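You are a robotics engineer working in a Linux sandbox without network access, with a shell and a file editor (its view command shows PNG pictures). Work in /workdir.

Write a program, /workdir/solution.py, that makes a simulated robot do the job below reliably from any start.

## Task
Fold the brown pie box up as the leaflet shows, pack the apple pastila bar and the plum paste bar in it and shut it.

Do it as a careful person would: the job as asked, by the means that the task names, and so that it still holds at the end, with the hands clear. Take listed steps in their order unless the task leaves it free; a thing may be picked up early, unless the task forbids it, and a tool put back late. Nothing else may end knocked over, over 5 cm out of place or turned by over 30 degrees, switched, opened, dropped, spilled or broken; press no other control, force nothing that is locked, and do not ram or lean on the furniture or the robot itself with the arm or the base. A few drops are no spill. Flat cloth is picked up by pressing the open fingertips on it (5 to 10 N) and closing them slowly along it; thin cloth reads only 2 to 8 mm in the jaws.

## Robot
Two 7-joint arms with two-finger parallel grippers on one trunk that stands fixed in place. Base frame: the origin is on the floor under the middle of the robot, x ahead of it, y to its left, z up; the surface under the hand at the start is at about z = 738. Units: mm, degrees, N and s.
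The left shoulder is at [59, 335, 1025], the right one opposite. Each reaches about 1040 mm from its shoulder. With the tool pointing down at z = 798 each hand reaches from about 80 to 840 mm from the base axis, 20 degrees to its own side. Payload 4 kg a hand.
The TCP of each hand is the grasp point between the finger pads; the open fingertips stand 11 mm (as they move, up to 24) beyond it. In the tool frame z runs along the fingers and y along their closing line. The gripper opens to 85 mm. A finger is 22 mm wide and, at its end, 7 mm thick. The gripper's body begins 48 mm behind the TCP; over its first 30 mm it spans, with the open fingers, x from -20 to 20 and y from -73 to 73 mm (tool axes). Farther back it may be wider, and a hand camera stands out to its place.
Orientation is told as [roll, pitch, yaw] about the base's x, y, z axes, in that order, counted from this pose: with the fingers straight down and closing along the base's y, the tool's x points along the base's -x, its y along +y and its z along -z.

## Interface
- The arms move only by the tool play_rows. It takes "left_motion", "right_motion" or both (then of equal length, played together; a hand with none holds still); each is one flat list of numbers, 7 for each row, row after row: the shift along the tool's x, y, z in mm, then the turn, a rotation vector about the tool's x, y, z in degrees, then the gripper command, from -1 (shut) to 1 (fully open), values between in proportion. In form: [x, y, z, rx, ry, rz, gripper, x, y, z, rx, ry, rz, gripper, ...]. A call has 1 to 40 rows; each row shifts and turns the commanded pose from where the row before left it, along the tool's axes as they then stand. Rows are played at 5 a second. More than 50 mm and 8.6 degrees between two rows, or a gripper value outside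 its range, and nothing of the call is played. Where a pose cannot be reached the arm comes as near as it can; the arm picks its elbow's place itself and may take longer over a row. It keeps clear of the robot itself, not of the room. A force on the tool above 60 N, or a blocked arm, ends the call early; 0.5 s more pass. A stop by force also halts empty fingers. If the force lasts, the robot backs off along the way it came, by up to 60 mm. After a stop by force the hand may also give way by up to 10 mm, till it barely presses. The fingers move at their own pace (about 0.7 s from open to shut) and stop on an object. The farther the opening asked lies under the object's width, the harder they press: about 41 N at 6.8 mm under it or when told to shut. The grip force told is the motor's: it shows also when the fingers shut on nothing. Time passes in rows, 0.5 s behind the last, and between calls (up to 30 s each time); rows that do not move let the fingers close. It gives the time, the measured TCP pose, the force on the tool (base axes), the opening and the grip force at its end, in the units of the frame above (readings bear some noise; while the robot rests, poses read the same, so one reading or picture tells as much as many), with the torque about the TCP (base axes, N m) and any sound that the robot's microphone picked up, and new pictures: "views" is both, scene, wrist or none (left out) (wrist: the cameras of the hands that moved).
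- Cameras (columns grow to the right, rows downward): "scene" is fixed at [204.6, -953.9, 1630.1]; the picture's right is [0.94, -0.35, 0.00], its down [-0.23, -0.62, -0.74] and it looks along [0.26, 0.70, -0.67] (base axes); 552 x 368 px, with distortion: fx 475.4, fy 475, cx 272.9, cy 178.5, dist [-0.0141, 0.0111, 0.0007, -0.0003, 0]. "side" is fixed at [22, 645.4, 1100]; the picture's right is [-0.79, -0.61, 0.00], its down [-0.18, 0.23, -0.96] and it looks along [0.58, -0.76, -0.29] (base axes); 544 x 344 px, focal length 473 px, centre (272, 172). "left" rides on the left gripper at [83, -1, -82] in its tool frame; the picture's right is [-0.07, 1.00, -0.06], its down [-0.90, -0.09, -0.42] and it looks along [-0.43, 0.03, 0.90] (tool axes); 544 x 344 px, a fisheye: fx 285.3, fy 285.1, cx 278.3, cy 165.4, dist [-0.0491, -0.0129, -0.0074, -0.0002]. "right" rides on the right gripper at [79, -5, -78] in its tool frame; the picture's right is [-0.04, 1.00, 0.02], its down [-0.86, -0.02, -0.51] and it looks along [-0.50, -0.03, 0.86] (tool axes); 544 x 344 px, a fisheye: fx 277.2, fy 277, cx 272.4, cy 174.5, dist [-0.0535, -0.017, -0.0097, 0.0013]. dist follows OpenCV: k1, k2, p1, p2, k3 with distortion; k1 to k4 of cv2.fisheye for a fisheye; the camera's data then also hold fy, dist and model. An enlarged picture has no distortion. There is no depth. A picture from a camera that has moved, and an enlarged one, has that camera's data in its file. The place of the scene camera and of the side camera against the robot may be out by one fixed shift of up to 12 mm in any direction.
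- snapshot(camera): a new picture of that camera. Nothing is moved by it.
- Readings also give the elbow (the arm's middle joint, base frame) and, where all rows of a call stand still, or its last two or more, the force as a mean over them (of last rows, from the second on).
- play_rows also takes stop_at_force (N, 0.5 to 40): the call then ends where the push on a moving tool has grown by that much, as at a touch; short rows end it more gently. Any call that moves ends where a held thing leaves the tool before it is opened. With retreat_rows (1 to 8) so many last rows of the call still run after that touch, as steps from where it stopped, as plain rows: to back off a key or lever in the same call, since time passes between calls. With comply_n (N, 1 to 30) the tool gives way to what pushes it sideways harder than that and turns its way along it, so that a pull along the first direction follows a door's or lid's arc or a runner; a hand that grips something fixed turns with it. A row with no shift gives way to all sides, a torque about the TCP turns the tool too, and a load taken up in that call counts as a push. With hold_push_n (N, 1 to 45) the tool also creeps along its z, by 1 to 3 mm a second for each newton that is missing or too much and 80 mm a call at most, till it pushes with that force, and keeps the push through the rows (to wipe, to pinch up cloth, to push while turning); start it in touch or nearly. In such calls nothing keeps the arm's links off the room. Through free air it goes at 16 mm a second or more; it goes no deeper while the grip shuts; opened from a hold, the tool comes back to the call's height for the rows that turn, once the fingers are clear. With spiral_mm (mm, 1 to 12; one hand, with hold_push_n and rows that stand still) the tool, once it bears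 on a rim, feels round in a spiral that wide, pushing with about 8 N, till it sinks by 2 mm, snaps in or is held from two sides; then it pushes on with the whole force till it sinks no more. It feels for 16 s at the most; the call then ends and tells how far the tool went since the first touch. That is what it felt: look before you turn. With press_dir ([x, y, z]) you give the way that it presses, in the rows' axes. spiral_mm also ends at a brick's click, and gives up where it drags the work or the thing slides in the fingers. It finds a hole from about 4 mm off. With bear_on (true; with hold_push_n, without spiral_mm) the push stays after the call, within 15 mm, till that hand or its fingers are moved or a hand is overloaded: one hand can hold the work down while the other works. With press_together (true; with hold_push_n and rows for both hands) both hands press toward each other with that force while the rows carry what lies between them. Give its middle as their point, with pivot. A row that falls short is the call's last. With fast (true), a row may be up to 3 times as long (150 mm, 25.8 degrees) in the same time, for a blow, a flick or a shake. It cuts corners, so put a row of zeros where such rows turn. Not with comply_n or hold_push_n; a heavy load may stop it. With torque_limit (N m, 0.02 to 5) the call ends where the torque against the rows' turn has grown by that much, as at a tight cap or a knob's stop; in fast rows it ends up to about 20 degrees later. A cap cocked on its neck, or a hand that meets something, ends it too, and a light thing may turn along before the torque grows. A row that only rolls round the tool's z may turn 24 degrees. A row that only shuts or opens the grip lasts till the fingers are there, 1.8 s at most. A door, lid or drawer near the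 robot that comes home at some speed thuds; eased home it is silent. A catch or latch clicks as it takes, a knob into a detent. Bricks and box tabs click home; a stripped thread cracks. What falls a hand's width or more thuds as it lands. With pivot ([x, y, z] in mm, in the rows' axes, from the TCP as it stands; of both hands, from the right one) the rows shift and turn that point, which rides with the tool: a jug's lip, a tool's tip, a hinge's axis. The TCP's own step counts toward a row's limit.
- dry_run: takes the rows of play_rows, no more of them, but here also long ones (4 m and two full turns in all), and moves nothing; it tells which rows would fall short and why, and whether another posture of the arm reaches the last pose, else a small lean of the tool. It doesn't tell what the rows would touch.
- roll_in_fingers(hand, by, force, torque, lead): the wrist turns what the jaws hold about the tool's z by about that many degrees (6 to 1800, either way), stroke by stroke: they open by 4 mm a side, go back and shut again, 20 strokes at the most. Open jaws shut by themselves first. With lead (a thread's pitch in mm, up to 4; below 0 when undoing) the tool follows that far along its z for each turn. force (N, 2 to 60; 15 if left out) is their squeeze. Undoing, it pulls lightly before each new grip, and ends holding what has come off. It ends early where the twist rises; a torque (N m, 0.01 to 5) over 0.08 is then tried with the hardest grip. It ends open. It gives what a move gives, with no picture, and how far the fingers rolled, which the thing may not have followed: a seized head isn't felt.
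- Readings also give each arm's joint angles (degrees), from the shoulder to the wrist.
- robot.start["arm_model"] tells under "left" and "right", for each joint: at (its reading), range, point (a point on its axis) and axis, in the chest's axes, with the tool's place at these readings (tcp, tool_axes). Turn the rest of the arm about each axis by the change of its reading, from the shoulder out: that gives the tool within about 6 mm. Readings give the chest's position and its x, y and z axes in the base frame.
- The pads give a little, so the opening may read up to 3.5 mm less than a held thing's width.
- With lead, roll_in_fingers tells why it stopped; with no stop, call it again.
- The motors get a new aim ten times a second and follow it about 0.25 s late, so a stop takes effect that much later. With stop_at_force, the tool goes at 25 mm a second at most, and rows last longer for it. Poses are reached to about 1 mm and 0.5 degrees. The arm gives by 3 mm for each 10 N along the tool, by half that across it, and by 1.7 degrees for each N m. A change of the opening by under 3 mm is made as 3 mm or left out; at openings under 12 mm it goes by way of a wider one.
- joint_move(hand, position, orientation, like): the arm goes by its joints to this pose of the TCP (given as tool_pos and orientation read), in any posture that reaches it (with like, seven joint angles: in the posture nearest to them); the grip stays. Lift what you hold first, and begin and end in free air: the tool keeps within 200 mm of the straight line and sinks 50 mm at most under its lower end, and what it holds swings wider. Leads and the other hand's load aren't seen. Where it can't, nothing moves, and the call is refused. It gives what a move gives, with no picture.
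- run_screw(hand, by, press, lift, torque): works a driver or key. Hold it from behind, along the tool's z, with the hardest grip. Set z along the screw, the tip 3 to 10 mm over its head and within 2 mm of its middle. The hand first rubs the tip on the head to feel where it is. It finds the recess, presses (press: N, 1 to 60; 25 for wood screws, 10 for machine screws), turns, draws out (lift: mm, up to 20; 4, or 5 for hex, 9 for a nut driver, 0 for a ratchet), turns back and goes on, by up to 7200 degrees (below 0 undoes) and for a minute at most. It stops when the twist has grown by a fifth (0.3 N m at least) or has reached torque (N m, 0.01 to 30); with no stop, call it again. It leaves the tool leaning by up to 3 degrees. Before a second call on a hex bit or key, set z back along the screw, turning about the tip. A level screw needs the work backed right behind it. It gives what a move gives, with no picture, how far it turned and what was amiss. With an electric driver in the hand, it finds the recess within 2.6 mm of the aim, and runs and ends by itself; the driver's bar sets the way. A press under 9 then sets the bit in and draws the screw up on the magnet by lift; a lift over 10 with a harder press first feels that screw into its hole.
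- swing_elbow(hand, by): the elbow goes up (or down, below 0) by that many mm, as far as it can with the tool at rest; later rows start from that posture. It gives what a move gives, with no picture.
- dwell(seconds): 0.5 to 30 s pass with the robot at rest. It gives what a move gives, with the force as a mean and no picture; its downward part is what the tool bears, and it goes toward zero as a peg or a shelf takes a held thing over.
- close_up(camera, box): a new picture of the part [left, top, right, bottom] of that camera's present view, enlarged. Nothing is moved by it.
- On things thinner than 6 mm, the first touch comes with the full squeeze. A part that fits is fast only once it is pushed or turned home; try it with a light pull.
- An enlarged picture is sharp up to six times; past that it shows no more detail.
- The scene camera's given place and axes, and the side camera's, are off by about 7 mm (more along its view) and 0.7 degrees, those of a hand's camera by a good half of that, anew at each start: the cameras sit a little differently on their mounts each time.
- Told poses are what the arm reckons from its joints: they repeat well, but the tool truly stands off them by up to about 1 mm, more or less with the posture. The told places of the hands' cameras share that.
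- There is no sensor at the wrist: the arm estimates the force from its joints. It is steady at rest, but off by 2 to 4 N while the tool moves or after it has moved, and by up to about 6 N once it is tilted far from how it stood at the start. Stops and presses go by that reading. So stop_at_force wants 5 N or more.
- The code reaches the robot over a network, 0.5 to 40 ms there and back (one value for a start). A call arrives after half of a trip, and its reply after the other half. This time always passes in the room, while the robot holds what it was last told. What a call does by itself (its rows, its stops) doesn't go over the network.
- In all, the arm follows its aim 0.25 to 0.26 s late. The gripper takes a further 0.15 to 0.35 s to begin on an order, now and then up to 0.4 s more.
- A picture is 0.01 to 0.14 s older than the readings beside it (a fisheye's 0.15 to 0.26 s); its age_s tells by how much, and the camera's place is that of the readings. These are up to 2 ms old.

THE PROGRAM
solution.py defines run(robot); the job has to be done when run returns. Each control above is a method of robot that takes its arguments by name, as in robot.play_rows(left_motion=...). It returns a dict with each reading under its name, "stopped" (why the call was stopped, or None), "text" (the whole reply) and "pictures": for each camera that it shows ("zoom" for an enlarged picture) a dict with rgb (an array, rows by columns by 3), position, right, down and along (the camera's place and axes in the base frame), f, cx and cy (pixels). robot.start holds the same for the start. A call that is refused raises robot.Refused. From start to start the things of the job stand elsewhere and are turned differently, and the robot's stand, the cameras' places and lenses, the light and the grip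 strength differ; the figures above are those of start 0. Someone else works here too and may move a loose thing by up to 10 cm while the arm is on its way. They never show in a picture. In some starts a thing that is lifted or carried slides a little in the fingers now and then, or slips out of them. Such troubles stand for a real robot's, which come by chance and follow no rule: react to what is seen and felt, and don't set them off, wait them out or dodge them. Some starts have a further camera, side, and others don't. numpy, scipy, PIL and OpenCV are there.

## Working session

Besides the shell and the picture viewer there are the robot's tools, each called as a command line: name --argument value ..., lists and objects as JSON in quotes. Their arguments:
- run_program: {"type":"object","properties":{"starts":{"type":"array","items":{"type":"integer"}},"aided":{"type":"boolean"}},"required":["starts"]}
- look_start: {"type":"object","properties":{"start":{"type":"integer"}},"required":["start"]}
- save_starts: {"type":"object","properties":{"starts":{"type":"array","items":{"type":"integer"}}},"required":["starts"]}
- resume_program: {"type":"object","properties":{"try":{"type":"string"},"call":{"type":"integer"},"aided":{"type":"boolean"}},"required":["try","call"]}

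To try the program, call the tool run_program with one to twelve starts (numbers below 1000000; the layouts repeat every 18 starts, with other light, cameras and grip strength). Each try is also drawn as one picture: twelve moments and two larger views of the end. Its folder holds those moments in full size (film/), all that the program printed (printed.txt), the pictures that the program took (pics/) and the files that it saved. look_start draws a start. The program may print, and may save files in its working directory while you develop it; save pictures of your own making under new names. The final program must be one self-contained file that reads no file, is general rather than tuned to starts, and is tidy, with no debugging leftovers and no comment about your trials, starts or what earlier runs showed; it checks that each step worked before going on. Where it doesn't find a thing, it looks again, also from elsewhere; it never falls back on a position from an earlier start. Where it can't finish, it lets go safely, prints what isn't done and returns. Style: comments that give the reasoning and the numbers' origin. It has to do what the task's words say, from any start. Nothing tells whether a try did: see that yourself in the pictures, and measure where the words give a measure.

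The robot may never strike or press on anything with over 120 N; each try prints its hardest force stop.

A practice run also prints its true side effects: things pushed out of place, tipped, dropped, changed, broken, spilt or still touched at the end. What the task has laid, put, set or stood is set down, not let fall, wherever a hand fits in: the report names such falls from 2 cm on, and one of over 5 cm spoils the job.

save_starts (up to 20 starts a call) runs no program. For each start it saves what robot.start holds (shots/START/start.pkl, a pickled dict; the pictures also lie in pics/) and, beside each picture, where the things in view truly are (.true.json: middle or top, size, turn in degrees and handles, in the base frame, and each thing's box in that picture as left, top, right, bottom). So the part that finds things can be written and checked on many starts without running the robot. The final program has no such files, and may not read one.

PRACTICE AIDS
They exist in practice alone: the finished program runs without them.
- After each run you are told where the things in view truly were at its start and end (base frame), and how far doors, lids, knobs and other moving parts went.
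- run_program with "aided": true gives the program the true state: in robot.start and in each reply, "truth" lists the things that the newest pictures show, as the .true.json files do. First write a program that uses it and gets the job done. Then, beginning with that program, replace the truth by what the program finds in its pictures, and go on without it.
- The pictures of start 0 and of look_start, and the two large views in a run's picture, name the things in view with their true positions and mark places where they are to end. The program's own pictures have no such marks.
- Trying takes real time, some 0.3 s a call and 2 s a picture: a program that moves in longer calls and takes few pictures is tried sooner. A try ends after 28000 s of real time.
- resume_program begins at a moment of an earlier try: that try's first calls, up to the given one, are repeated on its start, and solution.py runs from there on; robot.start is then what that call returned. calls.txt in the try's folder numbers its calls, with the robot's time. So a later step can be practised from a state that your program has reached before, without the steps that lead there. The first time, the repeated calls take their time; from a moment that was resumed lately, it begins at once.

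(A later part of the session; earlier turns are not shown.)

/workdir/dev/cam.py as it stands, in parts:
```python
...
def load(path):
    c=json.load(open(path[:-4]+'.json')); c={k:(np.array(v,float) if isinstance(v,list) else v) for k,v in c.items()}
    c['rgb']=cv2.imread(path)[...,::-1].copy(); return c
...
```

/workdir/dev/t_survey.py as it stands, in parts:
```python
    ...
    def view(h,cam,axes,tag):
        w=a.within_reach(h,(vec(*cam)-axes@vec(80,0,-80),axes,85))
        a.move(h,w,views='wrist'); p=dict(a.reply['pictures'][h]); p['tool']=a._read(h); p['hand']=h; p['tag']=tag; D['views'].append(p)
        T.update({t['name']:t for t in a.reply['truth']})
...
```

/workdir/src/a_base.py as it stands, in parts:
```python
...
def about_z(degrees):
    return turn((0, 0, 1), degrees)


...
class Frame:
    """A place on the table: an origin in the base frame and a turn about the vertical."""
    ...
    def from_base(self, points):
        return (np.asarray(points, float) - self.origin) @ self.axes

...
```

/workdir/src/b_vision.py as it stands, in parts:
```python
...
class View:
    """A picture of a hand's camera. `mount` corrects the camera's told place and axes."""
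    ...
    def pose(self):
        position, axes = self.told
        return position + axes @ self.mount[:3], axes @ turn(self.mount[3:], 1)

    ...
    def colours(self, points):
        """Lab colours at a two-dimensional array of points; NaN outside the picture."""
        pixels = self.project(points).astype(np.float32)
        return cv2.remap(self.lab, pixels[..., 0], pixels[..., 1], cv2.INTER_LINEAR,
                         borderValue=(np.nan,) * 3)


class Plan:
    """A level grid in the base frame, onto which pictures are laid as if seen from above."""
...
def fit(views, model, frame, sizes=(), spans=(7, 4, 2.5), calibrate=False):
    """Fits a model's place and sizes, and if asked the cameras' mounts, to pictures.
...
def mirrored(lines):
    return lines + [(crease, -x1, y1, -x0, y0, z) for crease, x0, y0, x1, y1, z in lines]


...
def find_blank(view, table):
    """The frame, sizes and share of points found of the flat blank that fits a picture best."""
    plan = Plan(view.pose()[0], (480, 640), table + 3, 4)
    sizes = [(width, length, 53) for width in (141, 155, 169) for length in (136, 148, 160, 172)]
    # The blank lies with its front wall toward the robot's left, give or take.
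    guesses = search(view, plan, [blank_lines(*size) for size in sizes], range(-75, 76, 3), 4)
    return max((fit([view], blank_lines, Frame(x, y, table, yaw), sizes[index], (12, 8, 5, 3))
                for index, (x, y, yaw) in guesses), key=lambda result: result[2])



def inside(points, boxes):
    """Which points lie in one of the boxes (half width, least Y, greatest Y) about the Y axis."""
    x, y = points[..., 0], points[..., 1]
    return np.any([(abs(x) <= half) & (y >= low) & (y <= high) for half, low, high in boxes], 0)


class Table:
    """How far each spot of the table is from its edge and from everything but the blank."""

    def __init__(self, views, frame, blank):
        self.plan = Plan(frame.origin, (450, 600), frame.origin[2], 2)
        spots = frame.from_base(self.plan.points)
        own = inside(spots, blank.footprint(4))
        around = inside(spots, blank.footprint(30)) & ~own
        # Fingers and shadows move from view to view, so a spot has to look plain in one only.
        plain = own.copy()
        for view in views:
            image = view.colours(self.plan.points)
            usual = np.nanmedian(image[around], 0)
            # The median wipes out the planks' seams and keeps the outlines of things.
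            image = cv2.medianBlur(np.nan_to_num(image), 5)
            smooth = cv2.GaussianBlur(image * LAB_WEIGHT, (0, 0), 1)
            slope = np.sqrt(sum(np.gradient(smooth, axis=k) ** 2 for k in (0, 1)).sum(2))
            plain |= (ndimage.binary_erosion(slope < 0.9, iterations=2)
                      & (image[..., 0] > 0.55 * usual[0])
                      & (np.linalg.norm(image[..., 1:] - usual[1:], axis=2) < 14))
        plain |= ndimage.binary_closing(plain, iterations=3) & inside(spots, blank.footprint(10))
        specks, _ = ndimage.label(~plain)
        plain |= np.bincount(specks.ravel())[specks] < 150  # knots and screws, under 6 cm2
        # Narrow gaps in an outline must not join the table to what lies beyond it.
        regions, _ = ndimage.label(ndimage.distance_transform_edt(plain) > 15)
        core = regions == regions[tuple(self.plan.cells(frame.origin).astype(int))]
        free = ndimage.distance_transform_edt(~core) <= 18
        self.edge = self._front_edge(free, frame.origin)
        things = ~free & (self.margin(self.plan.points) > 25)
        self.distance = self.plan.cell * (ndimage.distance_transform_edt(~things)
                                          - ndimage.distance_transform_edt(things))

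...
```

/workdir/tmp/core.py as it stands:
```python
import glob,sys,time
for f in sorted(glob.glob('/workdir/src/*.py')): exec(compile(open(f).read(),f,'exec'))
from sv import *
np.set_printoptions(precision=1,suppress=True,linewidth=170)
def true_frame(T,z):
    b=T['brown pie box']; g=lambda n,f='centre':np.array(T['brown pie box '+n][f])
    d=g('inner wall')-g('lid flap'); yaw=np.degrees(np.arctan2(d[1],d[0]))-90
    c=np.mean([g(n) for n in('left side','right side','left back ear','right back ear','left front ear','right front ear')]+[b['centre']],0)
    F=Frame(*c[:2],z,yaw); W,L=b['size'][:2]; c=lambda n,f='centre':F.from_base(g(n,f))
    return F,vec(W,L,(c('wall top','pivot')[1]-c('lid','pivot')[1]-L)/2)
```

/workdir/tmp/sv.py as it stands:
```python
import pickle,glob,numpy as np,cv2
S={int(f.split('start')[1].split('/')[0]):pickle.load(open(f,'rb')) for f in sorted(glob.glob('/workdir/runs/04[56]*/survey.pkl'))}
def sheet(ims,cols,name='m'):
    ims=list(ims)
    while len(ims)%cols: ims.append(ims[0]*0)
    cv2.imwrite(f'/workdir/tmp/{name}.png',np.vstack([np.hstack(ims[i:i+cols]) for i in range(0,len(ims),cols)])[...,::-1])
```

View /workdir/tmp/m.png

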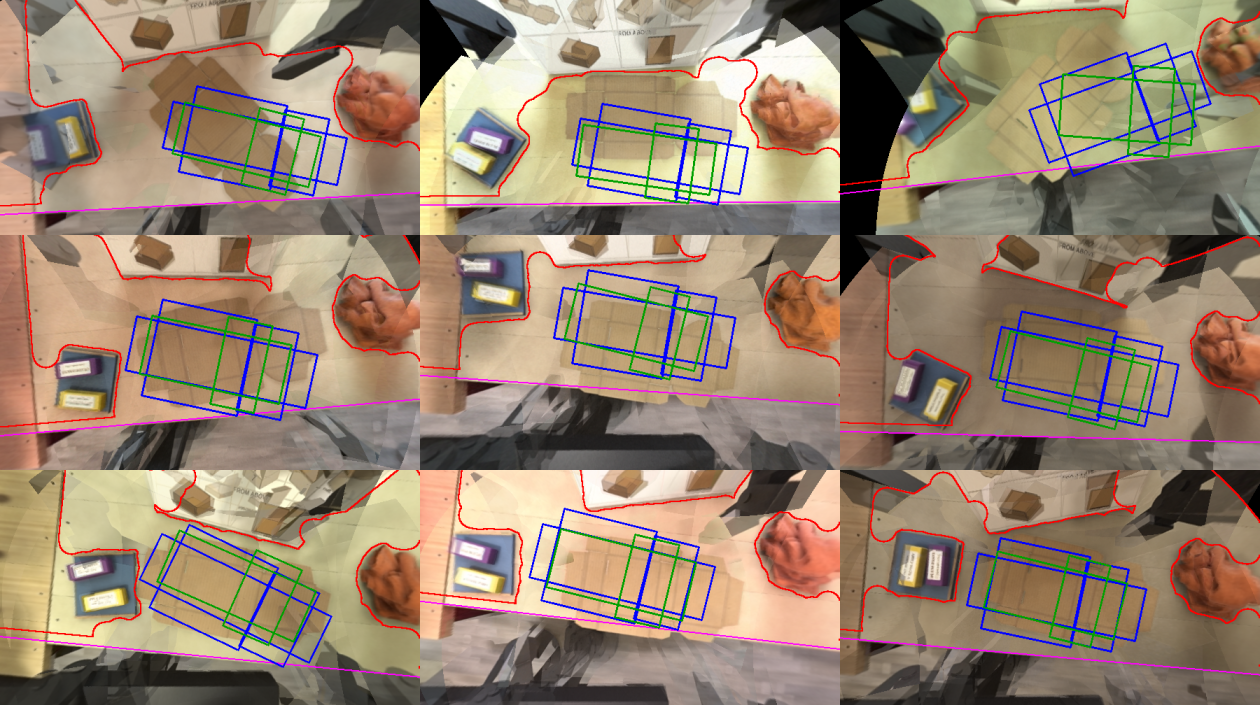

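```bash
cd /workdir && sed -i 's/distance_transform_edt(plain) > 15/distance_transform_edt(plain) > 27/; s/distance_transform_edt(~core) <= 18/distance_transform_edt(~core) <= 30/' src/b_vision.py && cd tmp && python3 t2.py 2>/dev/null
```

```text
0 [ 591.9 -139.6  738.1] -47 [ 531.9 -204.6  738.1] -12.0 [ 541.9 -129.6  738.1] -14.0 3
4 [ 681.7 -193.4  729.3] -1 [ 576.7 -178.4  729.3] 0.0 [ 576.7 -128.4  729.3] -8.0 3
5 [588.7   9.4 740.4] 49 [ 598.7 -135.6  740.4] 20.0 [618.7 -95.6 740.4] -4.0 3
10 [ 565.8 -241.1  737.2] 11 [ 550.8 -211.1  737.2] -12.0 [ 570.8 -136.1  737.2] -12.0 4
11 [ 438.8 -224.9  735.8] -9 [ 518.8 -209.9  735.8] -10.0 [ 538.8 -129.9  735.8] -14.0 4
13 [ 580.6 -177.8  729.9] -5 [ 540.6 -207.8  729.9] -12.0 [ 540.6 -127.8  729.9] -14.0 3
6 [ 442.8 -266.9  736.5] -13 [ 442.8 -276.9  736.5] -26.0 [ 492.8 -226.9  736.5] -24.0 4
7 [ 484.3 -352.8  735.5] -8 [ 544.3 -267.8  735.5] -14.0 [ 549.3 -212.8  735.5] -14.0 4
8 [ 517.5 -302.4  730.6] -13 [ 502.5 -262.4  730.6] -12.0 [ 522.5 -207.4  730.6] -14.0 4
```

View /workdir/tmp/m.png

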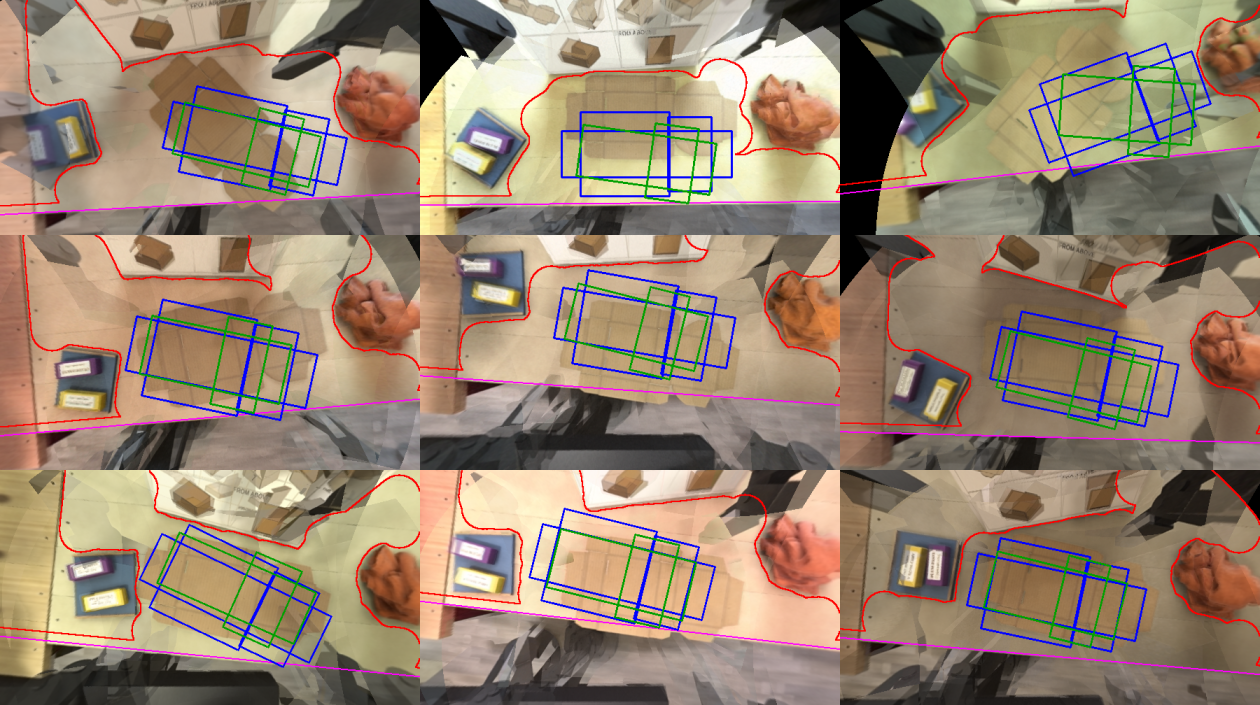

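```bash
cd /workdir; cut -c1-170 runs/031*/printed.txt | head -70; echo; cut -c1-170 runs/032*/printed.txt | head -20; sed -n '/^def run/,$p' runs/032*/solution.py | cut -c1-260;  sed -n '/^def run/,$p' runs/033*/solution.py | cut -c1-260 | head -12; cut -c1-170 runs/033*/printed.txt | head -8
```

```text
9 hold | l e[2 -1 -6] F[-2 4 41] g0 |  box[2, -1, 2] y166 t0
13 up | r e[-6 -1 -2] F[-10 1 1] g0 | ns=33 box[0, 0, 2] y167 t0
15 off | ns=11 box[0, 0, 2] y167 t0
16 up | r e[-3 -1 3] F[-8 -1 5] g0 | ns=66 box[2, 0, 2] y167 t0
18 over | r e[1 0 3] F[-7 -0 24] g0 | ns=161 nfe=-78 nbe=-77 box[2, 0, 2] y167 t0
19 off | ns=86 nfe=-37 nbe=-37 box[2, 0, 2] y167 t0
24 up | r e[3 -1 3] F[10 1 1] g0 | fs=38 box[-1, 0, 2] y167 t0
26 off | fs=13 box[-1, 0, 2] y167 t0
27 up | r e[2 -0 1] F[3 2 -0] g0 | fs=69 box[-1, 0, 2] y167 t0
29 over | r e[4 1 5] F[1 -0 18] g0 | fs=155 ffe=-57 fbe=-57 box[-1, 0, 2] y167 t0
30 off | fs=83 ffe=-28 fbe=-28 box[-1, 0, 2] y167 t0
35 ear | r e[0 -0 0] F[-2 2 0] g3 | fs=85 fbe=150 box[0, 0, 2] y167 t0
37 off | fs=84 fbe=88 box[0, 0, 2] y167 t0
41 ear | r e[-0 0 -0] F[-2 3 1] g3 | nbe=150 box[0, 0, 2] y167 t0
43 off | nbe=88 box[0, 0, 2] y167 t0
44 unhold | l e[-5 1 -4] F[-1 -1 2] g0 |  box[-7, 4, 2] y167 t0
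45 free | l e[0 0 0] F[-1 2 -0] g0 |  box[-7, 4, 2] y167 t0
47 hold | l e[1 0 -6] F[0 0 39] g0 |  box[1, 0, 2] y167 t0
51 ear | r e[-1 -0 0] F[-0 -1 0] g3 | nfe=150 box[0, 0, 2] y167 t0
53 off | nfe=88 box[0, 0, 2] y167 t0
58 ear | r e[0 1 2] F[-3 4 2] g3 | fs=87 ffe=151 box[0, 0, 2] y167 t0
60 off | fs=84 ffe=88 box[0, 0, 2] y167 t0
62 hold | r e[-0 -1 -4] F[-0 1 38] g0 |  box[0, 0, 2] y167 t0
63 unhold | l e[-5 3 -3] F[1 1 0] g0 |  box[0, 0, 2] y167 t0
64 free | l e[0 0 0] F[-1 -0 -0] g0 |  box[0, 0, 2] y167 t0
68 up | l e[2 8 1] F[1 7 1] g0 | wt=26 iw=16 box[0, -1, 2] y167 t0
69 off | wt=8 iw=1 box[0, -1, 2] y167 t0
71 up | l e[0 -0 1] F[-0 3 0] g70 | fw=4 wt=67 iw=14 box[0, -1, 2] y167 t0
73 raise | l e[-1 -1 -7] F[4 -1 -9] g3 | fw=60 wt=27 iw=2 box[0, -1, 2] y168 t0
74 raise | l e[0 -0 1] F[2 1 -2] g14 | wt=54 iw=7 box[0, -1, 2] y168 t0
75 open | l e[0 -0 0] F[-1 -0 -2] g40 | fw=31 wt=37 iw=3 box[0, -1, 2] y168 t0
77 roll45,35 | l e[-1 -0 1] F[-1 0 -2] g70 | fw=42 wt=47 iw=5 box[0, 0, 2] y168 t0
78 roll70,50 | l e[1 -1 1] F[-1 1 2] g70 | fw=67 wt=52 iw=6 box[0, 0, 2] y168 t0
79 roll78,80 | l e[1 -0 2] F[-1 2 2] g70 | fw=77 wt=67 iw=10 box[0, 0, 2] y168 t0
80 roll80,105 | l e[1 -3 5] F[-1 -2 5] g71 | ffe=96 fw=81 wt=77 iw=15 box[0, 0, 2] y168 t0
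81 roll82,120 | l e[1 -1 4] F[-1 1 6] g43 | ns=89 fs=90 nfe=90 wt=83 iw=26 box[0, 0, 2] y168 t0
   >> 82 ['stopped in row 2 (left hand): the held thing left the tool; the commanded pose is now the measured one']
82 roll85,135 | l e[0 0 0] F[0 2 4] g35 | fs=92 nfe=89 ffe=94 fw=84 wt=66 iw=60 box[0, 0, 2] y168 t0

83 roll85,135 | l e[0 -0 1] F[0 0 2] g37 | ffe=89 fw=86 wt=80 iw=52 box[0, 0, 2] y168 t0
84 roll88,150 | l e[0 -1 1] F[-0 2 3] g30 | fs=89 fw=88 wt=87 iw=60 box[0, 0, 2] y168 t0
85 roll90,160 | l e[-0 -0 0] F[-2 1 1] g24 | wt=92 iw=65 box[0, 0, 2] y168 t0
86 roll90,170 | l e[-0 -1 1] F[-1 -1 2] g20 | wt=89 iw=74 box[0, 0, 2] y168 t0
87 pinch13 | l e[-0 -3 1] F[-1 -3 -0] g19 | wt=86 iw=80 box[0, 0, 2] y168 t0
23.7
88 pinch9 | l e[0 -1 1] F[-2 -2 1] g15 | fw=89 wt=75 iw=96 box[0, 0, 2] y168 t0
21.6
89 pinch0 | l e[-0 1 2] F[-4 1 3] g10 | ns=88 wt=74 iw=106 box[0, 0, 2] y168 t0
26.6
91 open | l e[0 -0 -0] F[-2 1 -1] g40 | r e[-0 -0 0] F[-0 -0 39] g0 | iw=104 box[0, 0, 2] y168 t0
92 up | l e[-0 -0 -0] F[-1 1 -0] g40 |  box[0, 0, 2] y168 t0
def run(robot):
    b=Bot(robot); b.frame(); W,L,H=b.W,b.L,58
    def at(y,z,w): return tip((0,L/2+y,z),lean(180,-12,0),w)
    def inner(y,z,w,l): return tip((0,L/2+y,z),lean(180,-12,l),w,(0,w/2,0))
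    u=lambda a:V(cosd(a),sind(a))
    def link(f,g,l,w=None,r=38):
        p=V(0,1.5)+H*u(f)+7*u(f+.5*g)+r*u(f+g)+1.5*u(f+g-90)
        if w is None: w=((p-V(0,1.5))@u(f+90)+2.5)/cosd(l-90+f)
        return inner(*p,w,l)
    for f,g,l,w in [(85,135,14,None),(88,150,6,None),(90,160,0,None),(90,170,0,None)]:
        for k in range(3):
            b.go('left',link(f,g,l,w),link(f,g,l,w),step=4); b.rep(f'roll{f},{g}',['left'])
            if not b.last['stopped']: break
        if np.linalg.norm(b.force('left'))>25: b.zoom('scene',(0,60,40),240); return
    for w in (13,9,0):
        b.play(left=[at(-3.5,24,w)]*4); b.rep(f'pinch{w}',['left']); print(b.last['left_grip_force'])
    b.zoom('scene',(0,60,40),240)
    b.play(left=[at(-3.5,24,40)]*4); b.rep('open',['left','right'])
    b.go('left',at(-3.5,90,40),at(30,120,40),step=10); b.rep('up',['left'])
    b.zoom('scene',(0,60,40),240)
def run(robot):
    b=Bot(robot); b.frame(); W,L,H=b.W,b.L,58; LID=154
    RF=lean(180,-12,0)
    def at(y,z,w): return tip((0,L/2+y,z),RF,w)
    b.go('left',at(-6,80,40),at(-6,80,0),at(-6,70,0),at(-6,68,0)); p,R=b.pose('left')
    b.play(left=[(p,R)]*12,hold_push_n=20,press_dir=list(R.T@V(0,0,-1))); b.rep('press',['left']); print(b.last['text'][:90],b.last['text'][-200:],tipof(b,'left',meas=True))
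    b.go('left',at(-6,90,0),at(-6,90,0)); sync(b,'left'); b.rep('off',[])
    b.go('left',at(-3.5,85,40),at(-3.5,85,40),at(-3.5,24,40),step=15); b.play(left=[at(-3.5,24,0)]*3); b.rep('pinch',['left'])
    unhold(b,'right',100)
    u=lambda a:V(0,-cosd(a),sind(a))
    def tilt(way,t):
        c=V(0,L/2+1.5,0); Q=RX(-t); return (c+Q@(way[0]-c),Q@way[1],way[2])
   >> 94 ['heard: click, click']
94 press | l e[2 -3 -7] F[-3 1 20] g0 | fw=90 wt=86 iw=93 box[0, 0, 2] y168 t0
clock: 281.4
left_tool_pos: [560.7, -148.8, 824.7]
left_orientation: [0.6, 12.4, 168.1]
le 0]
left joints allow a turn about the tool's z of: [240.0, -170.0]
chest position: [-1.2, 0.3, 1024.9]
```

```bash
cd /workdir && cut -c1-170 runs/040*/printed.txt | head -30; echo; cut -c1-170 runs/041*/printed.txt | head -12; echo; cut -c1-170 runs/042*/printed.txt
```

```text
98 unhold | r e[-5 -1 1] F[1 0 1] g0 | iw=94 box[0, -1, 2] y168 t0
99 free | r e[0 0 0] F[-1 0 0] g0 |  box[0, -1, 2] y168 t0
100 shift | l e[-0 -0 2] F[-1 0 -0] g10 |  box[-1, 80, 2] y168 t0
102 tilt | l e[-1 -1 2] F[-0 -0 -1] g10 | bw=-2 box[-2, 10, 41] y168 t27
104 fork | l e[-1 -1 2] F[-0 -0 -2] g10 | r e[-1 1 0] F[-1 -1 -1] g3 | bw=-1 box[-2, 9, 41] y168 t27
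106 back | l e[-1 0 1] F[-0 1 0] g10 | r e[-0 -0 0] F[0 -1 -1] g3 | nbe=89 fbe=89 fw=90 bw=87 lid=1 box[-2, 0, 2] y168 t1
108 wing | l e[-1 -0 2] F[1 -2 -1] g10 | r e[-2 0 1] F[-2 1 -1] g3 | nbe=88 fbe=88 lid=-4 nw=102 box[-2, 10, 42] y168 t28
110 off | bw=34 lid=-2 nw=56 box[-2, 10, 40] y168 t27
112 wing | l e[-1 -0 1] F[-3 2 -1] g10 | r e[-1 0 1] F[0 -1 0] g3 | fwg=102 box[-2, 10, 40] y168 t27
114 off | bw=35 fwg=56 box[-2, 10, 40] y168 t27
116 pinch | l e[-2 -0 1] F[0 -1 -1] g10 | r e[-1 1 1] F[-0 0 -0] g3 | lid=-0 box[-2, 10, 40] y168 t27
117 flap | l e[-0 2 3] F[-0 4 -1] g10 | r e[-1 -2 -0] F[-0 -5 3] g3 | flap=100 box[-1, 2, 2] y168 t1
120 over | l e[-1 -1 2] F[1 1 -2] g10 | r e[-0 0 2] F[-1 -2 4] g30 | bw=0 flap=172 box[-1, 0, 1] y168 t0
121 off | flap=102 box[-2, -1, 2] y168 t0
124 over | l e[-2 -1 2] F[-3 -1 0] g10 | r e[0 1 4] F[0 0 6] g0 | fwg=160 box[-6, -1, 2] y166 t0
125 off | bw=2 fwg=86 box[-3, -2, 2] y168 t0
128 over | l e[-1 -1 2] F[3 -1 -0] g10 | r e[1 1 2] F[-3 1 6] g0 | bw=0 nw=165 box[2, -1, 1] y171 t0
129 off | nw=89 box[-1, -1, 1] y169 t0
131 tilt | l e[-1 -0 2] F[-0 0 -1] g10 | lid=-3 flap=105 box[-2, 9, 40] y168 t27
133 down | l e[-2 -1 2] F[2 -0 -3] g10 | r e[-0 1 -0] F[-1 -0 2] g0 | lid=-0 flap=101 box[-3, -2, 1] y168 t0
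134 up | l e[-2 -1 2] F[-2 0 -1] g10 | r e[-0 0 -0] F[1 -0 0] g0 |  box[-3, -2, 1] y168 t0
135 rest | l e[-2 -1 2] F[0 -1 -2] g10 | r e[0 0 -0] F[-2 1 2] g0 |  box[-3, -2, 1] y168 t0
137 free | fw=90 wt=85 box[-3, -2, 1] y168 t0
140 grip | l e[-3 -1 3] F[-1 -1 1] g44 |  box[0, 0, 2] y168 t0
17.2
143 set | l e[-1 -1 4] F[-1 -1 -1] g50 |  box[0, 0, 2] y168 t0
147 shift | l e[-2 -1 2] F[-0 -3 3] g49 |  box[0, 0, 3] y168 t1
[ 2.1501543  33.17192844 14.        ]
152 grip | l e[-3 -1 4] F[0 1 2] g41 |  box[0, 0, 2] y168 t0
30.4

131 tilt | l e[-2 -1 2] F[-2 -1 0] g10 | bw=2 box[-3, 9, 41] y168 t27
132 under | l e[-2 -1 2] F[-0 -1 -1] g10 | r e[-1 0 -1] F[1 -0 -1] g0 | nw=90 box[-3, 9, 41] y168 t27
134 down | l e[-2 -1 2] F[-1 -0 -2] g10 | r e[-0 -1 -1] F[-1 1 1] g0 | bw=37 lid=1 box[-2, 0, 1] y168 t0
135 up | l e[-2 -0 1] F[1 0 -0] g10 | r e[-0 -1 -0] F[0 -3 -1] g0 | fbe=90 bw=90 lid=20 box[-3, -1, 1] y168 t0
136 rest | l e[-1 -1 2] F[0 -0 -0] g10 | r e[-1 0 -1] F[0 1 0] g0 | fbe=88 bw=39 lid=7 box[-2, 0, 1] y168 t0
138 free | fw=90 wt=85 box[-2, 0, 1] y168 t0
141 grip | l e[-3 -1 3] F[-0 -0 -0] g44 |  box[0, 0, 2] y168 t0
17.7
144 set | l e[-1 -1 9] F[0 -0 -0] g50 |  box[0, 0, 2] y168 t0
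148 shift | l e[-1 -1 1] F[1 -2 1] g50 |  box[0, 2, 2] y168 t0
[ 1.73433092 35.12822364 14.        ]
153 grip | l e[-3 -1 3] F[-1 0 -0] g40 |  box[0, 2, 2] y168 t0

119 flap | lid=-2 flap=53 box[-2, -1, 2] y168 t0
121 over | l e[-2 -1 2] F[-3 -0 -0] g10 | r e[0 1 5] F[-0 -0 8] g0 | bw=0 lid=0 fwg=168 box[-8, -1, 2] y165 t0
122 off | bw=2 lid=-1 fwg=86 box[-3, -2, 2] y168 t0
124 over | l e[-1 -1 2] F[3 1 -1] g10 | r e[1 2 4] F[-2 0 10] g0 | bw=0 lid=0 nw=172 box[3, 0, 2] y171 t0
125 off | nw=89 box[-1, -1, 2] y169 t0
127 tilt | l e[-2 -2 2] F[-0 -0 -2] g10 | bw=2 lid=-1 box[-3, 8, 41] y168 t27
129 down | l e[-2 -1 1] F[0 -0 0] g10 | r e[-0 0 -0] F[-1 0 0] g0 | bw=38 lid=1 box[-3, -1, 1] y168 t0
131 free | fw=90 wt=85 bw=31 box[-3, 4, 5] y168 t3
134 grip | l e[-3 -1 3] F[-1 -1 -1] g44 |  box[1, 2, 6] y168 t3
3.6 [-113.58196847  327.54257195   21.        ]
135 lift | l e[-3 -1 3] F[0 1 -2] g44 |  box[1, 2, 6] y168 t3
3.7 [519.0, 203.0, 771.0]
   >> 138 ['heard: thud']
139 grip | l e[-3 -2 3] F[-1 1 -2] g42 |  box[1, 2, 6] y168 t3
0.0 [-113.37405678  326.56442435  101.        ]
140 lift | l e[-3 -2 3] F[1 1 0] g42 |  box[0, 3, 6] y168 t3
0.0 [519.0, 203.0, 761.0]
144 grip | l e[-2 -1 3] F[0 1 -0] g43 |  box[0, 3, 6] y168 t3
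6.2 [-113.37405678  326.56442435   21.        ]
145 lift | l e[-3 -1 4] F[-0 1 -4] g43 |  box[0, 3, 6] y168 t3
6.2 [519.0, 203.0, 771.0]
149 set | l e[-2 -1 5] F[1 1 1] g49 | bw=35 box[0, 5, 2] y168 t0
153 shift | l e[-2 -1 1] F[-0 1 1] g49 |  box[1, 7, 2] y168 t0
[ 1.1720067  32.96401675 14.        ]
158 grip | l e[-3 -1 3] F[0 -1 -1] g44 |  box[1, 7, 2] y168 t0
18.5 [-118.32177959  248.83720878   21.        ]
159 lift | l e[-3 -1 3] F[1 -0 -1] g44 |  box[1, 7, 2] y168 t0
18.1 [498.0, 127.0, 771.0]
163 set | l e[-1 -0 5] F[1 -0 -1] g50 |  box[0, 7, 2] y168 t0
[  2.65549372 -41.35152177  14.        ]
166 stop | l e[-2 -0 1] F[0 1 1] g60 |  box[0, 0, 2] y168 t0
171 half | r e[0 0 0] F[-1 -2 1] g0 | nbe=90 fbe=90 bw=90 lid=62 fwg=87 box[1, 1, 2] y168 t0
173 tuck40 | l e[-1 -1 2] F[0 0 0] g24 | r e[0 0 -0] F[-0 -1 1] g0 |  box[1, 1, 2] y168 t0
174 tuck60 | l e[-2 -1 2] F[-0 2 -1] g24 | r e[0 0 -0] F[-0 -1 1] g0 | flap=65 box[1, 1, 2] y168 t0
175 tuck80 | l e[-2 -1 2] F[-0 -0 -0] g24 | r e[0 -0 -0] F[-0 -2 1] g0 | flap=82 box[1, 1, 2] y168 t0
176 tuck102 | l e[-1 0 3] F[-2 4 4] g24 | r e[0 -0 0] F[0 -2 2] g0 | fw=90 bw=89 lid=64 flap=102 box[1, 1, 2] y168 t0
178 in | l e[-2 -0 3] F[-1 2 3] g24 | r e[0 -0 1] F[1 -2 6] g0 | fw=90 bw=90 lid=75 flap=108 box[1, 2, 2] y168 t0
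180 out | r e[0 0 0] F[-0 -0 4] g0 | flap=98 box[1, 2, 2] y168 t0
181 press | l e[-2 -1 2] F[-1 -1 -2] g24 | r e[1 0 1] F[-0 -2 3] g0 | ns=89 lid=92 flap=89 box[1, 2, 2] y168 t0
184 off | l e[-2 -1 2] F[-1 -2 -3] g24 | r e[1 -1 1] F[-0 0 0] g0 |  box[1, 2, 2] y168 t0
186 end |  box[1, 2, 2] y168 t0
92.1 88.0
```

```bash
cd /workdir && cut -c1-150 runs/044_start16/printed.txt; echo; cut -c1-150 runs/044_start34/printed.txt; sed -n 128,146p runs/042*/calls.txt | cut -c1-200; cat dev/kin.py | head -40
```

```text
left [2.1, 33.5, -20.4, 93.6, 13.8, 55.3, -17.0] [-0.3 -0.1  0.2]
plum  44.0  47: 47.2/0.1 1.8s 43.5: 43.9/2.1 1.3s up 43.6/1.6
plum  44.0  47: 46.9/0.0 1.3s 43: 43.6/2.5 1.4s up 43.6/2.6
plum  44.0  47: 47.5/0.1 1.3s 42.5: 43.6/3.4 1.5s up 43.6/3.5
   >> 16 ['stopped in row 4 (left hand): the held thing left the tool; the commanded pose is now the measured one']
plum  44.0  47: 47.5/0.0 1.4s 42: 42.2/2.9 2.9s up 42.2/2.6
plum  44.0  55: 55.4/0.0 1.7s 43: 43.6/0.1 1.7s up 43.6/0.1
plum  44.0  55: 55.1/0.1 1.7s 42.5: 42.9/0.6 1.9s up 42.9/1.0
plum  44.0  47: 47.5/0.1 1.5s 41.5: 42.2/2.7 1.7s up 42.2/2.2
   >> 33 ['stopped in row 4 (left hand): the held thing left the tool; the commanded pose is now the measured one']
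plum  44.0  47: 47.2/0.0 1.7s 41: 41.6/2.2 3.0s up 41.6/1.9
   >> 38 ['stopped in row 4 (left hand): the held thing left the tool; the commanded pose is now the measured one']
plum  44.0  47: 47.5/0.0 1.7s 40: 40.9/3.1 3.2s up 40.9/2.2
plum  44.0  47: 47.5/0.0 1.7s 43: 43.6/0.1 1.5s up 43.6/0.0
plum  44.0  60: 60.4/0.0 1.7s 42: 42.2/0.0 1.9s up 42.2/0.0
plum  44.0  47: 47.5/0.1 1.6s 43: 43.6/0.1 1.5s up 43.6/0.1
plum  44.0  47: 47.5/0.1 1.3s 38: 39.9/8.9 1.7s up 39.9/9.2
plum  44.0  47: 46.9/0.0 1.5s 43: 42.9/0.1 1.3s up 42.9/0.0
apple 44.0  47: 46.9/0.0 1.7s 43.5: 43.9/0.4 1.3s up 43.9/0.1
apple 44.0  47: 46.9/0.1 1.3s 43: 43.9/3.1 1.3s up 43.9/3.4
apple 44.0  47: 46.9/0.1 1.3s 42.5: 43.9/17.0 1.9s up 43.9/17.5
apple 44.0  47: 47.5/0.0 1.3s 42: 43.9/17.6 1.9s up 43.9/17.4

left [3.0, 33.6, -18.8, 93.3, 12.3, 55.4, -15.8] [-0.1  0.3 -0.4]
plum  44.0  47: 47.3/0.2 1.8s 43.5: 43.5/1.8 1.3s up 43.5/1.5
plum  44.0  47: 46.8/0.1 1.3s 43: 43.5/3.4 1.3s up 43.5/3.2
plum  44.0  47: 47.6/0.1 1.4s 42.5: 43.5/3.8 1.7s up 43.5/3.5
   >> 17 ['stopped in row 1 (left hand): the held thing left the tool; the commanded pose is now the measured one']
plum  44.0  47: 47.3/0.1 1.3s 42: 44.4/0.1 2.5s up 42.3/0.0
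plum  44.0  55: 55.3/0.0 1.7s 43: 43.2/0.1 1.8s up 43.2/0.0
plum  44.0  55: 55.3/0.0 1.8s 42.5: 42.3/0.1 1.7s up 42.3/0.1
plum  44.0  47: 47.3/0.1 1.7s 41.5: 41.7/0.9 1.8s up 41.7/1.3
plum  44.0  47: 46.8/0.2 1.5s 41: 41.7/2.5 1.7s up 41.7/2.6
   >> 37 ['heard: crack', 'stopped in row 4 (left hand): the held thing left the tool; the commanded pose is now the measured one']
plum  44.0  47: 47.3/0.0 1.7s 40: 40.5/1.0 3.5s up 40.5/1.0
plum  44.0  47: 47.3/0.0 1.6s 43: 43.2/0.0 1.5s up 43.5/0.1
plum  44.0  60: 60.4/0.1 1.7s 42: 42.3/0.1 1.8s up 42.3/0.1
plum  44.0  47: 47.3/0.2 1.8s 43: 43.2/0.1 1.5s up 43.5/0.0
plum  44.0  47: 47.3/0.0 1.3s 38: 39.6/9.0 2.0s up 39.6/9.0
plum  44.0  47: 47.3/0.1 1.6s 43: 43.2/0.0 1.7s up 43.2/0.1
apple 44.0  47: 47.3/0.0 1.7s 43.5: 44.0/2.5 1.3s up 44.0/1.7
apple 44.0  47: 46.8/0.0 1.4s 43: 44.0/3.7 1.3s up 44.0/3.6
apple 44.0  47: 46.8/0.0 1.3s 42.5: 44.0/17.9 1.5s up 44.0/17.4
apple 44.0  47: 47.6/0.0 1.4s 42: 44.0/18.4 1.9s up 44.0/18.3
128 387.6 s play_rows
129 390.5 s play_rows
130 391.8 s play_rows
131 392.9 s play_rows
132 392.9 s snapshot
133 396.9 s play_rows
134 398.2 s play_rows
135 399.5 s play_rows
136 401.1 s play_rows
137 401.1 s snapshot
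138 402.4 s play_rows
139 403.7 s play_rows
140 405.0 s play_rows
141 406.6 s play_rows
142 406.6 s snapshot
143 408.5 s play_rows
144 410.5 s play_rows
145 411.8 s play_rows
146 413.5 s play_rows
import numpy as np, pickle
from scipy.spatial.transform import Rotation as Rot
class Arm:
    def __init__(s,start,h):
        m=start['arm_model'][h]; s.at=np.array(m['at']); s.range=np.array(m['range'])
        C=np.array(start['chest axes']).T; c=np.array(start['chest position'])
        s.pt=np.array(m['point'])@C.T+c; s.ax=np.array(m['axis'])@C.T; s.tcp=C@np.array(m['tcp'])+c; s.R=C@np.array(m['tool_axes']).T
    def fk(s,q):
        Q=np.eye(3); t=np.zeros(3); P=[];A=[]
        Rs=Rot.from_rotvec(s.ax*np.radians(np.asarray(q)-s.at)[:,None]).as_matrix()
        for p,a,R in zip(s.pt,s.ax,Rs):
            P.append(Q@p+t); A.append(Q@a); t=t+Q@(p-R@p); Q=Q@R
        P,A=np.array(P),np.array(A); p=Q@s.tcp+t
        return p,Q@s.R,np.vstack([np.cross(A,p-P).T,A.T]),P
```

```bash
cd /workdir/tmp && python3 - <<'E'
from core import *
ims=[]
for k in (0,4,5,7,11,13):
    for p in S[k]['views'][6:8]: ims.append(cv2.resize(p['rgb'],None,fx=.62,fy=.62,interpolation=cv2.INTER_AREA))
sheet(ims,4)
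print({n:{k:v for k,v in t.items() if k in('centre','size','foot_top_z','yaw')} for n,t in S[0]['truth'].items() if 'brown' not in n})
E
```

```text
{'apple pastila bar': {'centre': [536.0, 229.0, 757.0], 'size': [108.0, 44.0, 21.0], 'yaw': 19.0, 'foot_top_z': [747.0, 768.0]}, 'plum paste bar': {'centre': [516.0, 316.0, 757.0], 'size': [108.0, 44.0, 21.0], 'yaw': 11.0, 'foot_top_z': [747.0, 768.0]}, 'sweets board': {'centre': [539.0, 281.0, 744.0], 'size': [174.0, 164.0, 12.0], 'yaw': -76.0, 'foot_top_z': [738.0, 750.0]}, 'pie box leaflet': {'centre': [878.0, -90.0, 871.0], 'size': [420.0, 193.0, 265.0], 'yaw': -80.0, 'foot_top_z': [738.0, 1003.0]}, 'orange t-shirt': {'centre': [613.0, -600.0, 770.0]}}
```

View /workdir/tmp/m.png

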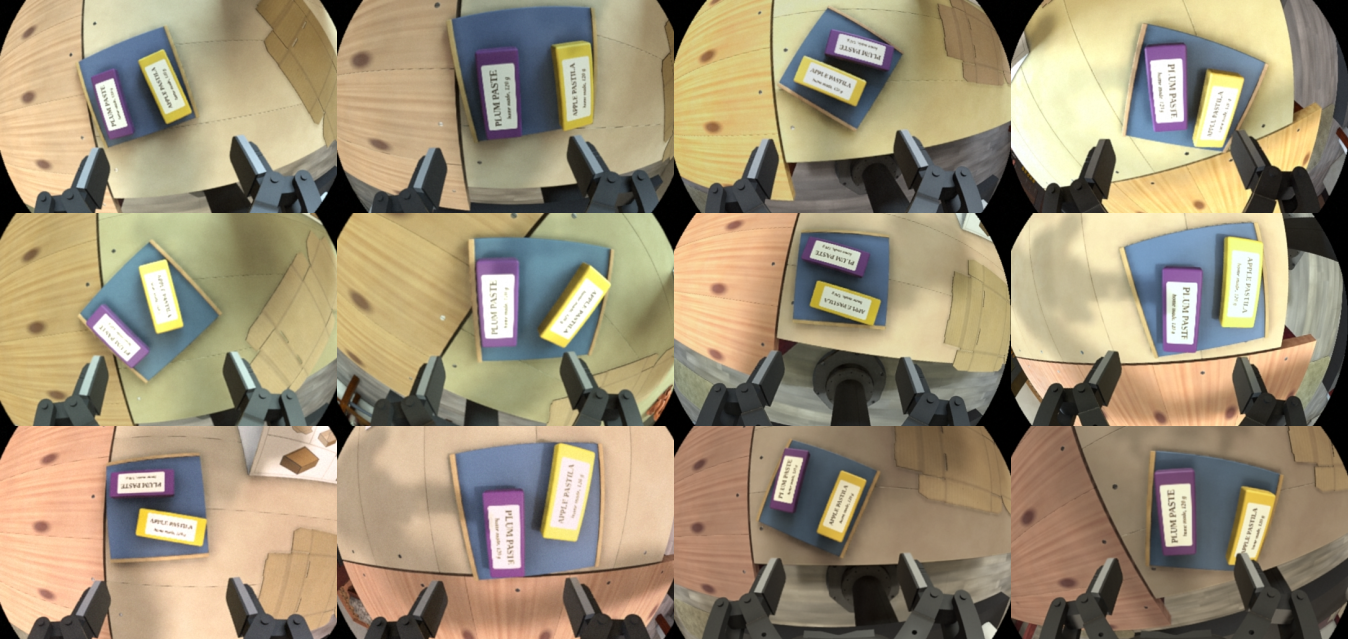

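```bash
cd /workdir && python3 - <<'E'
s=open('src/b_vision.py').read()
s=s.replace('''key=lambda result: result[2])



def inside''','''key=lambda result: result[2])


# ---------------------------------------------------------------------------- the bars

# The wrappers' colours, yellow and purple, as directions in Lab's a-b plane.
BARS = {"apple pastila bar": (0.0, 1.0), "plum paste bar": (0.8, -0.6)}
BAR_LENGTH, BAR_WIDTH, BAR_HEIGHT = 108, 44, 21
LABEL_LENGTH, LABEL_WIDTH = 84, 34


def label_lines(top):
    x, y = LABEL_LENGTH / 2, LABEL_WIDTH / 2
    return mirrored([(0, 0, y, x - 6, y, top), (0, x, y - 5, x, 5 - y, top),
                     (0, x - 6, -y, 0, -y, top)])


def find_bar(view, hue, table):
    """The frame (X along it) and the height of the top of a bar in a picture, or None."""
    plan = Plan(view.pose()[0], (280, 360), table + 27, 2)
    image = view.colours(plan.points)
    wrapper = np.nan_to_num(np.clip(image[..., 1:] @ np.float32(hue), 0, 60))
    dimness = np.maximum(np.nanpercentile(image[..., 0], 99.5) - image[..., 0], 0)
    off_white = np.nan_to_num(np.linalg.norm(image[..., 1:], axis=2) + dimness / 2, nan=60)
    cells = np.moveaxis(np.mgrid[-32:33, -32:33], 0, -1) * plan.cell
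    guesses = []
    for yaw in range(0, 180, 5):
        spots = abs(cells @ about_z(yaw)[:2, :2])
        label = (spots < (LABEL_LENGTH / 2, LABEL_WIDTH / 2)).all(2)
        rim = (spots < (BAR_LENGTH / 2, BAR_WIDTH / 2)).all(2) & ~label
        # A bar shows as a white label with a rim of the wrapper's colour all round it.
        scores = (cv2.filter2D(wrapper, -1, rim / rim.sum() - label / label.sum())
                  - cv2.filter2D(off_white, -1, label / label.sum()) / 2)
        best = np.unravel_index(scores.argmax(), plan.shape)
        guesses.append((scores[best], *plan.points[best][:2], yaw))
    score, x, y, yaw = max(guesses)
    frame, (top,), share = fit([view], label_lines, Frame(x, y, table, yaw), (27,), (4, 3, 2))
    return frame, top, share, score


# ---------------------------------------------------------------------------- the table

def inside''')
open('src/b_vision.py','w').write(s)
E
cd tmp && cat > t3.py <<'E'
from core import *
fits=pickle.load(open('fits.pkl','rb'))
def lab(l,w,top):
    x,y=l/2,w/2
    return mirrored([(0, 0, y, x - 6, y, top), (0, x, y - 5, x, 5 - y, top),(0, x - 6, -y, 0, -y, top)])
for k,D in S.items():
    o,y,s,M=fits[k]; Vs=[View(p,p['hand'],M[p['hand']]) for p in D['views']]
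    for n,hue in BARS.items():
        t=D['truth'][n]; F=Frame(*t['centre'][:2],o[2],t['yaw']); out=f'{k} {n[:4]}'
        for v in Vs[1:2]+Vs[4:5]+Vs[6:]:
            f,top,sh,sc=find_bar(v,hue,o[2]); out+=f' | {F.from_base(f.origin)[:2]} {(f.yaw-F.yaw+90)%180-90:.1f} z{top:.1f} {sh:.2f} {sc:.0f}'
        if n[0]=='p': out+=str(fit(Vs[4:],lab,F,(84,34,30),(4,3,2))[1])
        print(out)
E
python3 t3.py
```

```text
0 appl | [ -38.5 -175.1] 64.6 z43.1 0.47 -3 | [-312.5 -371.8] 60.7 z33.6 0.50 -8 | [ 0.1 -0.3] 0.5 z13.9 0.62 28 | [3.5 0.2] 0.5 z30.1 0.88 32
0 plum | [ 268.1 -176.4] 26.9 z-51.3 0.03 -6 | [ 198.2 -701.4] -22.9 z29.4 0.12 -9 | [2.2 0.8] 0.2 z31.4 0.88 19 | [3.2 1.2] 0.2 z31.3 0.88 15[79.  34.3 29.6]
4 appl | [464.7 493.5] 71.3 z52.6 0.41 3 | [ 74.3 332. ] -61.5 z19.3 0.30 0 | [1.6 0.1] -0.4 z23.8 0.88 32 | [-5.9 -2.4] -0.4 z27.1 0.88 35
4 plum | [-571.8 -452.4] 28.5 z18.3 0.32 -1 | [ -99.5 -264.6] -70.2 z38.5 0.37 -5 | [-2.5 -1. ] -0.3 z26.5 0.88 18 | [5.1 0.7] -0.3 z29.1 0.88 29[79.8 34.3 28.5]
5 appl | [-183.8  423.2] -7.6 z4.1 0.19 -3 | [358.4 538.9] -6.4 z30.9 0.16 -3 | [-3.5 -1.6] 0.3 z29.6 0.88 38 | [3.7 0.4] 0.0 z26.6 0.88 38
5 plum | [ -84.8 -539.7] -84.7 z37.6 0.31 -9 | [-688.1 -352.3] -3.0 z-3.0 0.03 -8 | [4.8 1.2] 0.0 z29.9 0.88 22 | [3.9 2.3] -0.1 z30.3 0.88 23[81.2 34.3 27.6]
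10 appl | [-69. -60.] 53.9 z31.1 0.25 -1 | [-529.    24.1] -85.0 z23.9 0.25 0 | [-1.2  0.7] 0.5 z24.3 0.88 25 | [-1.3  1.5] 0.7 z28.0 0.88 32
10 plum | [-718.8  243.7] -51.0 z28.2 0.62 -7 | [-510.4  211.1] -7.0 z26.9 0.34 -5 | [-1.6 -0.2] -0.0 z26.2 0.88 5 | [3.8 0.2] 0.1 z27.9 0.88 13[78.4 33.8 28.5]
11 appl | [331.2  23.8] -26.5 z265.3 0.22 -1 | [ 513.8 -210.3] 53.3 z13.6 0.25 -4 | [2.8 0.4] 0.5 z24.7 0.88 35 | [ 2.  -0.6] 0.5 z26.9 0.88 36
11 plum | [-235.5  -35.9] -20.4 z28.5 0.35 -5 | [-235.8  -45.1] -88.6 z36.3 0.30 -6 | [2.8 0.7] 0.2 z29.1 0.88 22 | [4.2 0.5] 0.3 z28.1 0.88 27[78.2 34.3 27.7]
13 appl | [91.1 37.5] 31.9 z36.1 0.06 2 | [  87.4 -534.7] -68.2 z3.8 0.38 -5 | [ 0. -1.] -0.2 z12.4 0.62 16 | [-3.  -2.8] -0.2 z26.5 0.94 15
13 plum | [  27.3 -648.5] 41.3 z9.3 0.59 -6 | [  38.9 -734. ] -75.2 z29.2 0.34 -6 | [ 2.6 -0.2] 0.4 z30.1 0.88 9 | [ 2.2 -0.1] 0.4 z28.7 0.88 10[78.3 33.8 30.5]
6 appl | [-18.2   1.9] 0.5 z9.0 0.88 22 | [ 92.9 -32.4] -27.1 z24.8 0.41 -4 | [ 0.3 -0.5] 0.3 z23.3 0.88 35 | [ 2.7 -2.6] 0.2 z26.0 0.88 37
6 plum | [ 51.  -93.9] -1.7 z74.7 0.84 -6 | [401.6  49.8] -28.0 z-8.7 0.50 -8 | [4.1 0.3] 0.3 z24.6 0.88 14 | [ 2.1 -1.5] 0.3 z26.9 0.88 19[78.  33.8 27.9]
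7 appl | [-237.2 -285.5] -50.5 z57.1 0.54 6 | [-234.5 -179.7] 22.8 z136.2 0.47 1 | [2.3 0.4] 0.1 z24.7 0.88 28 | [-2.7 -0.2] 0.2 z29.4 0.88 40
7 plum | [-284.  -228.9] -68.7 z65.1 0.38 -2 | [-270.  -101.7] 23.8 z148.8 0.50 -8 | [3.  0.7] 0.0 z28.3 0.88 15 | [-1.8  0.2] 0.2 z28.8 0.88 28[78.6 33.8 29.8]
8 appl | [161.  251.9] -52.8 z25.2 0.34 -2 | [-226.4  153.2] 8.1 z-13.1 0.60 -5 | [-1.6  0.1] -0.2 z27.6 0.88 31 | [-0.8 -1.3] -0.2 z29.6 0.88 37
8 plum | [-4.7 -4.8] -0.3 z35.7 0.88 12 | [ 169.2 -112.6] 6.7 z29.2 0.30 -7 | [-2.3 -1.4] -0.2 z28.4 0.88 18 | [ 2.  -0.1] -0.1 z29.5 0.88 20[78.  33.6 31.8]
```

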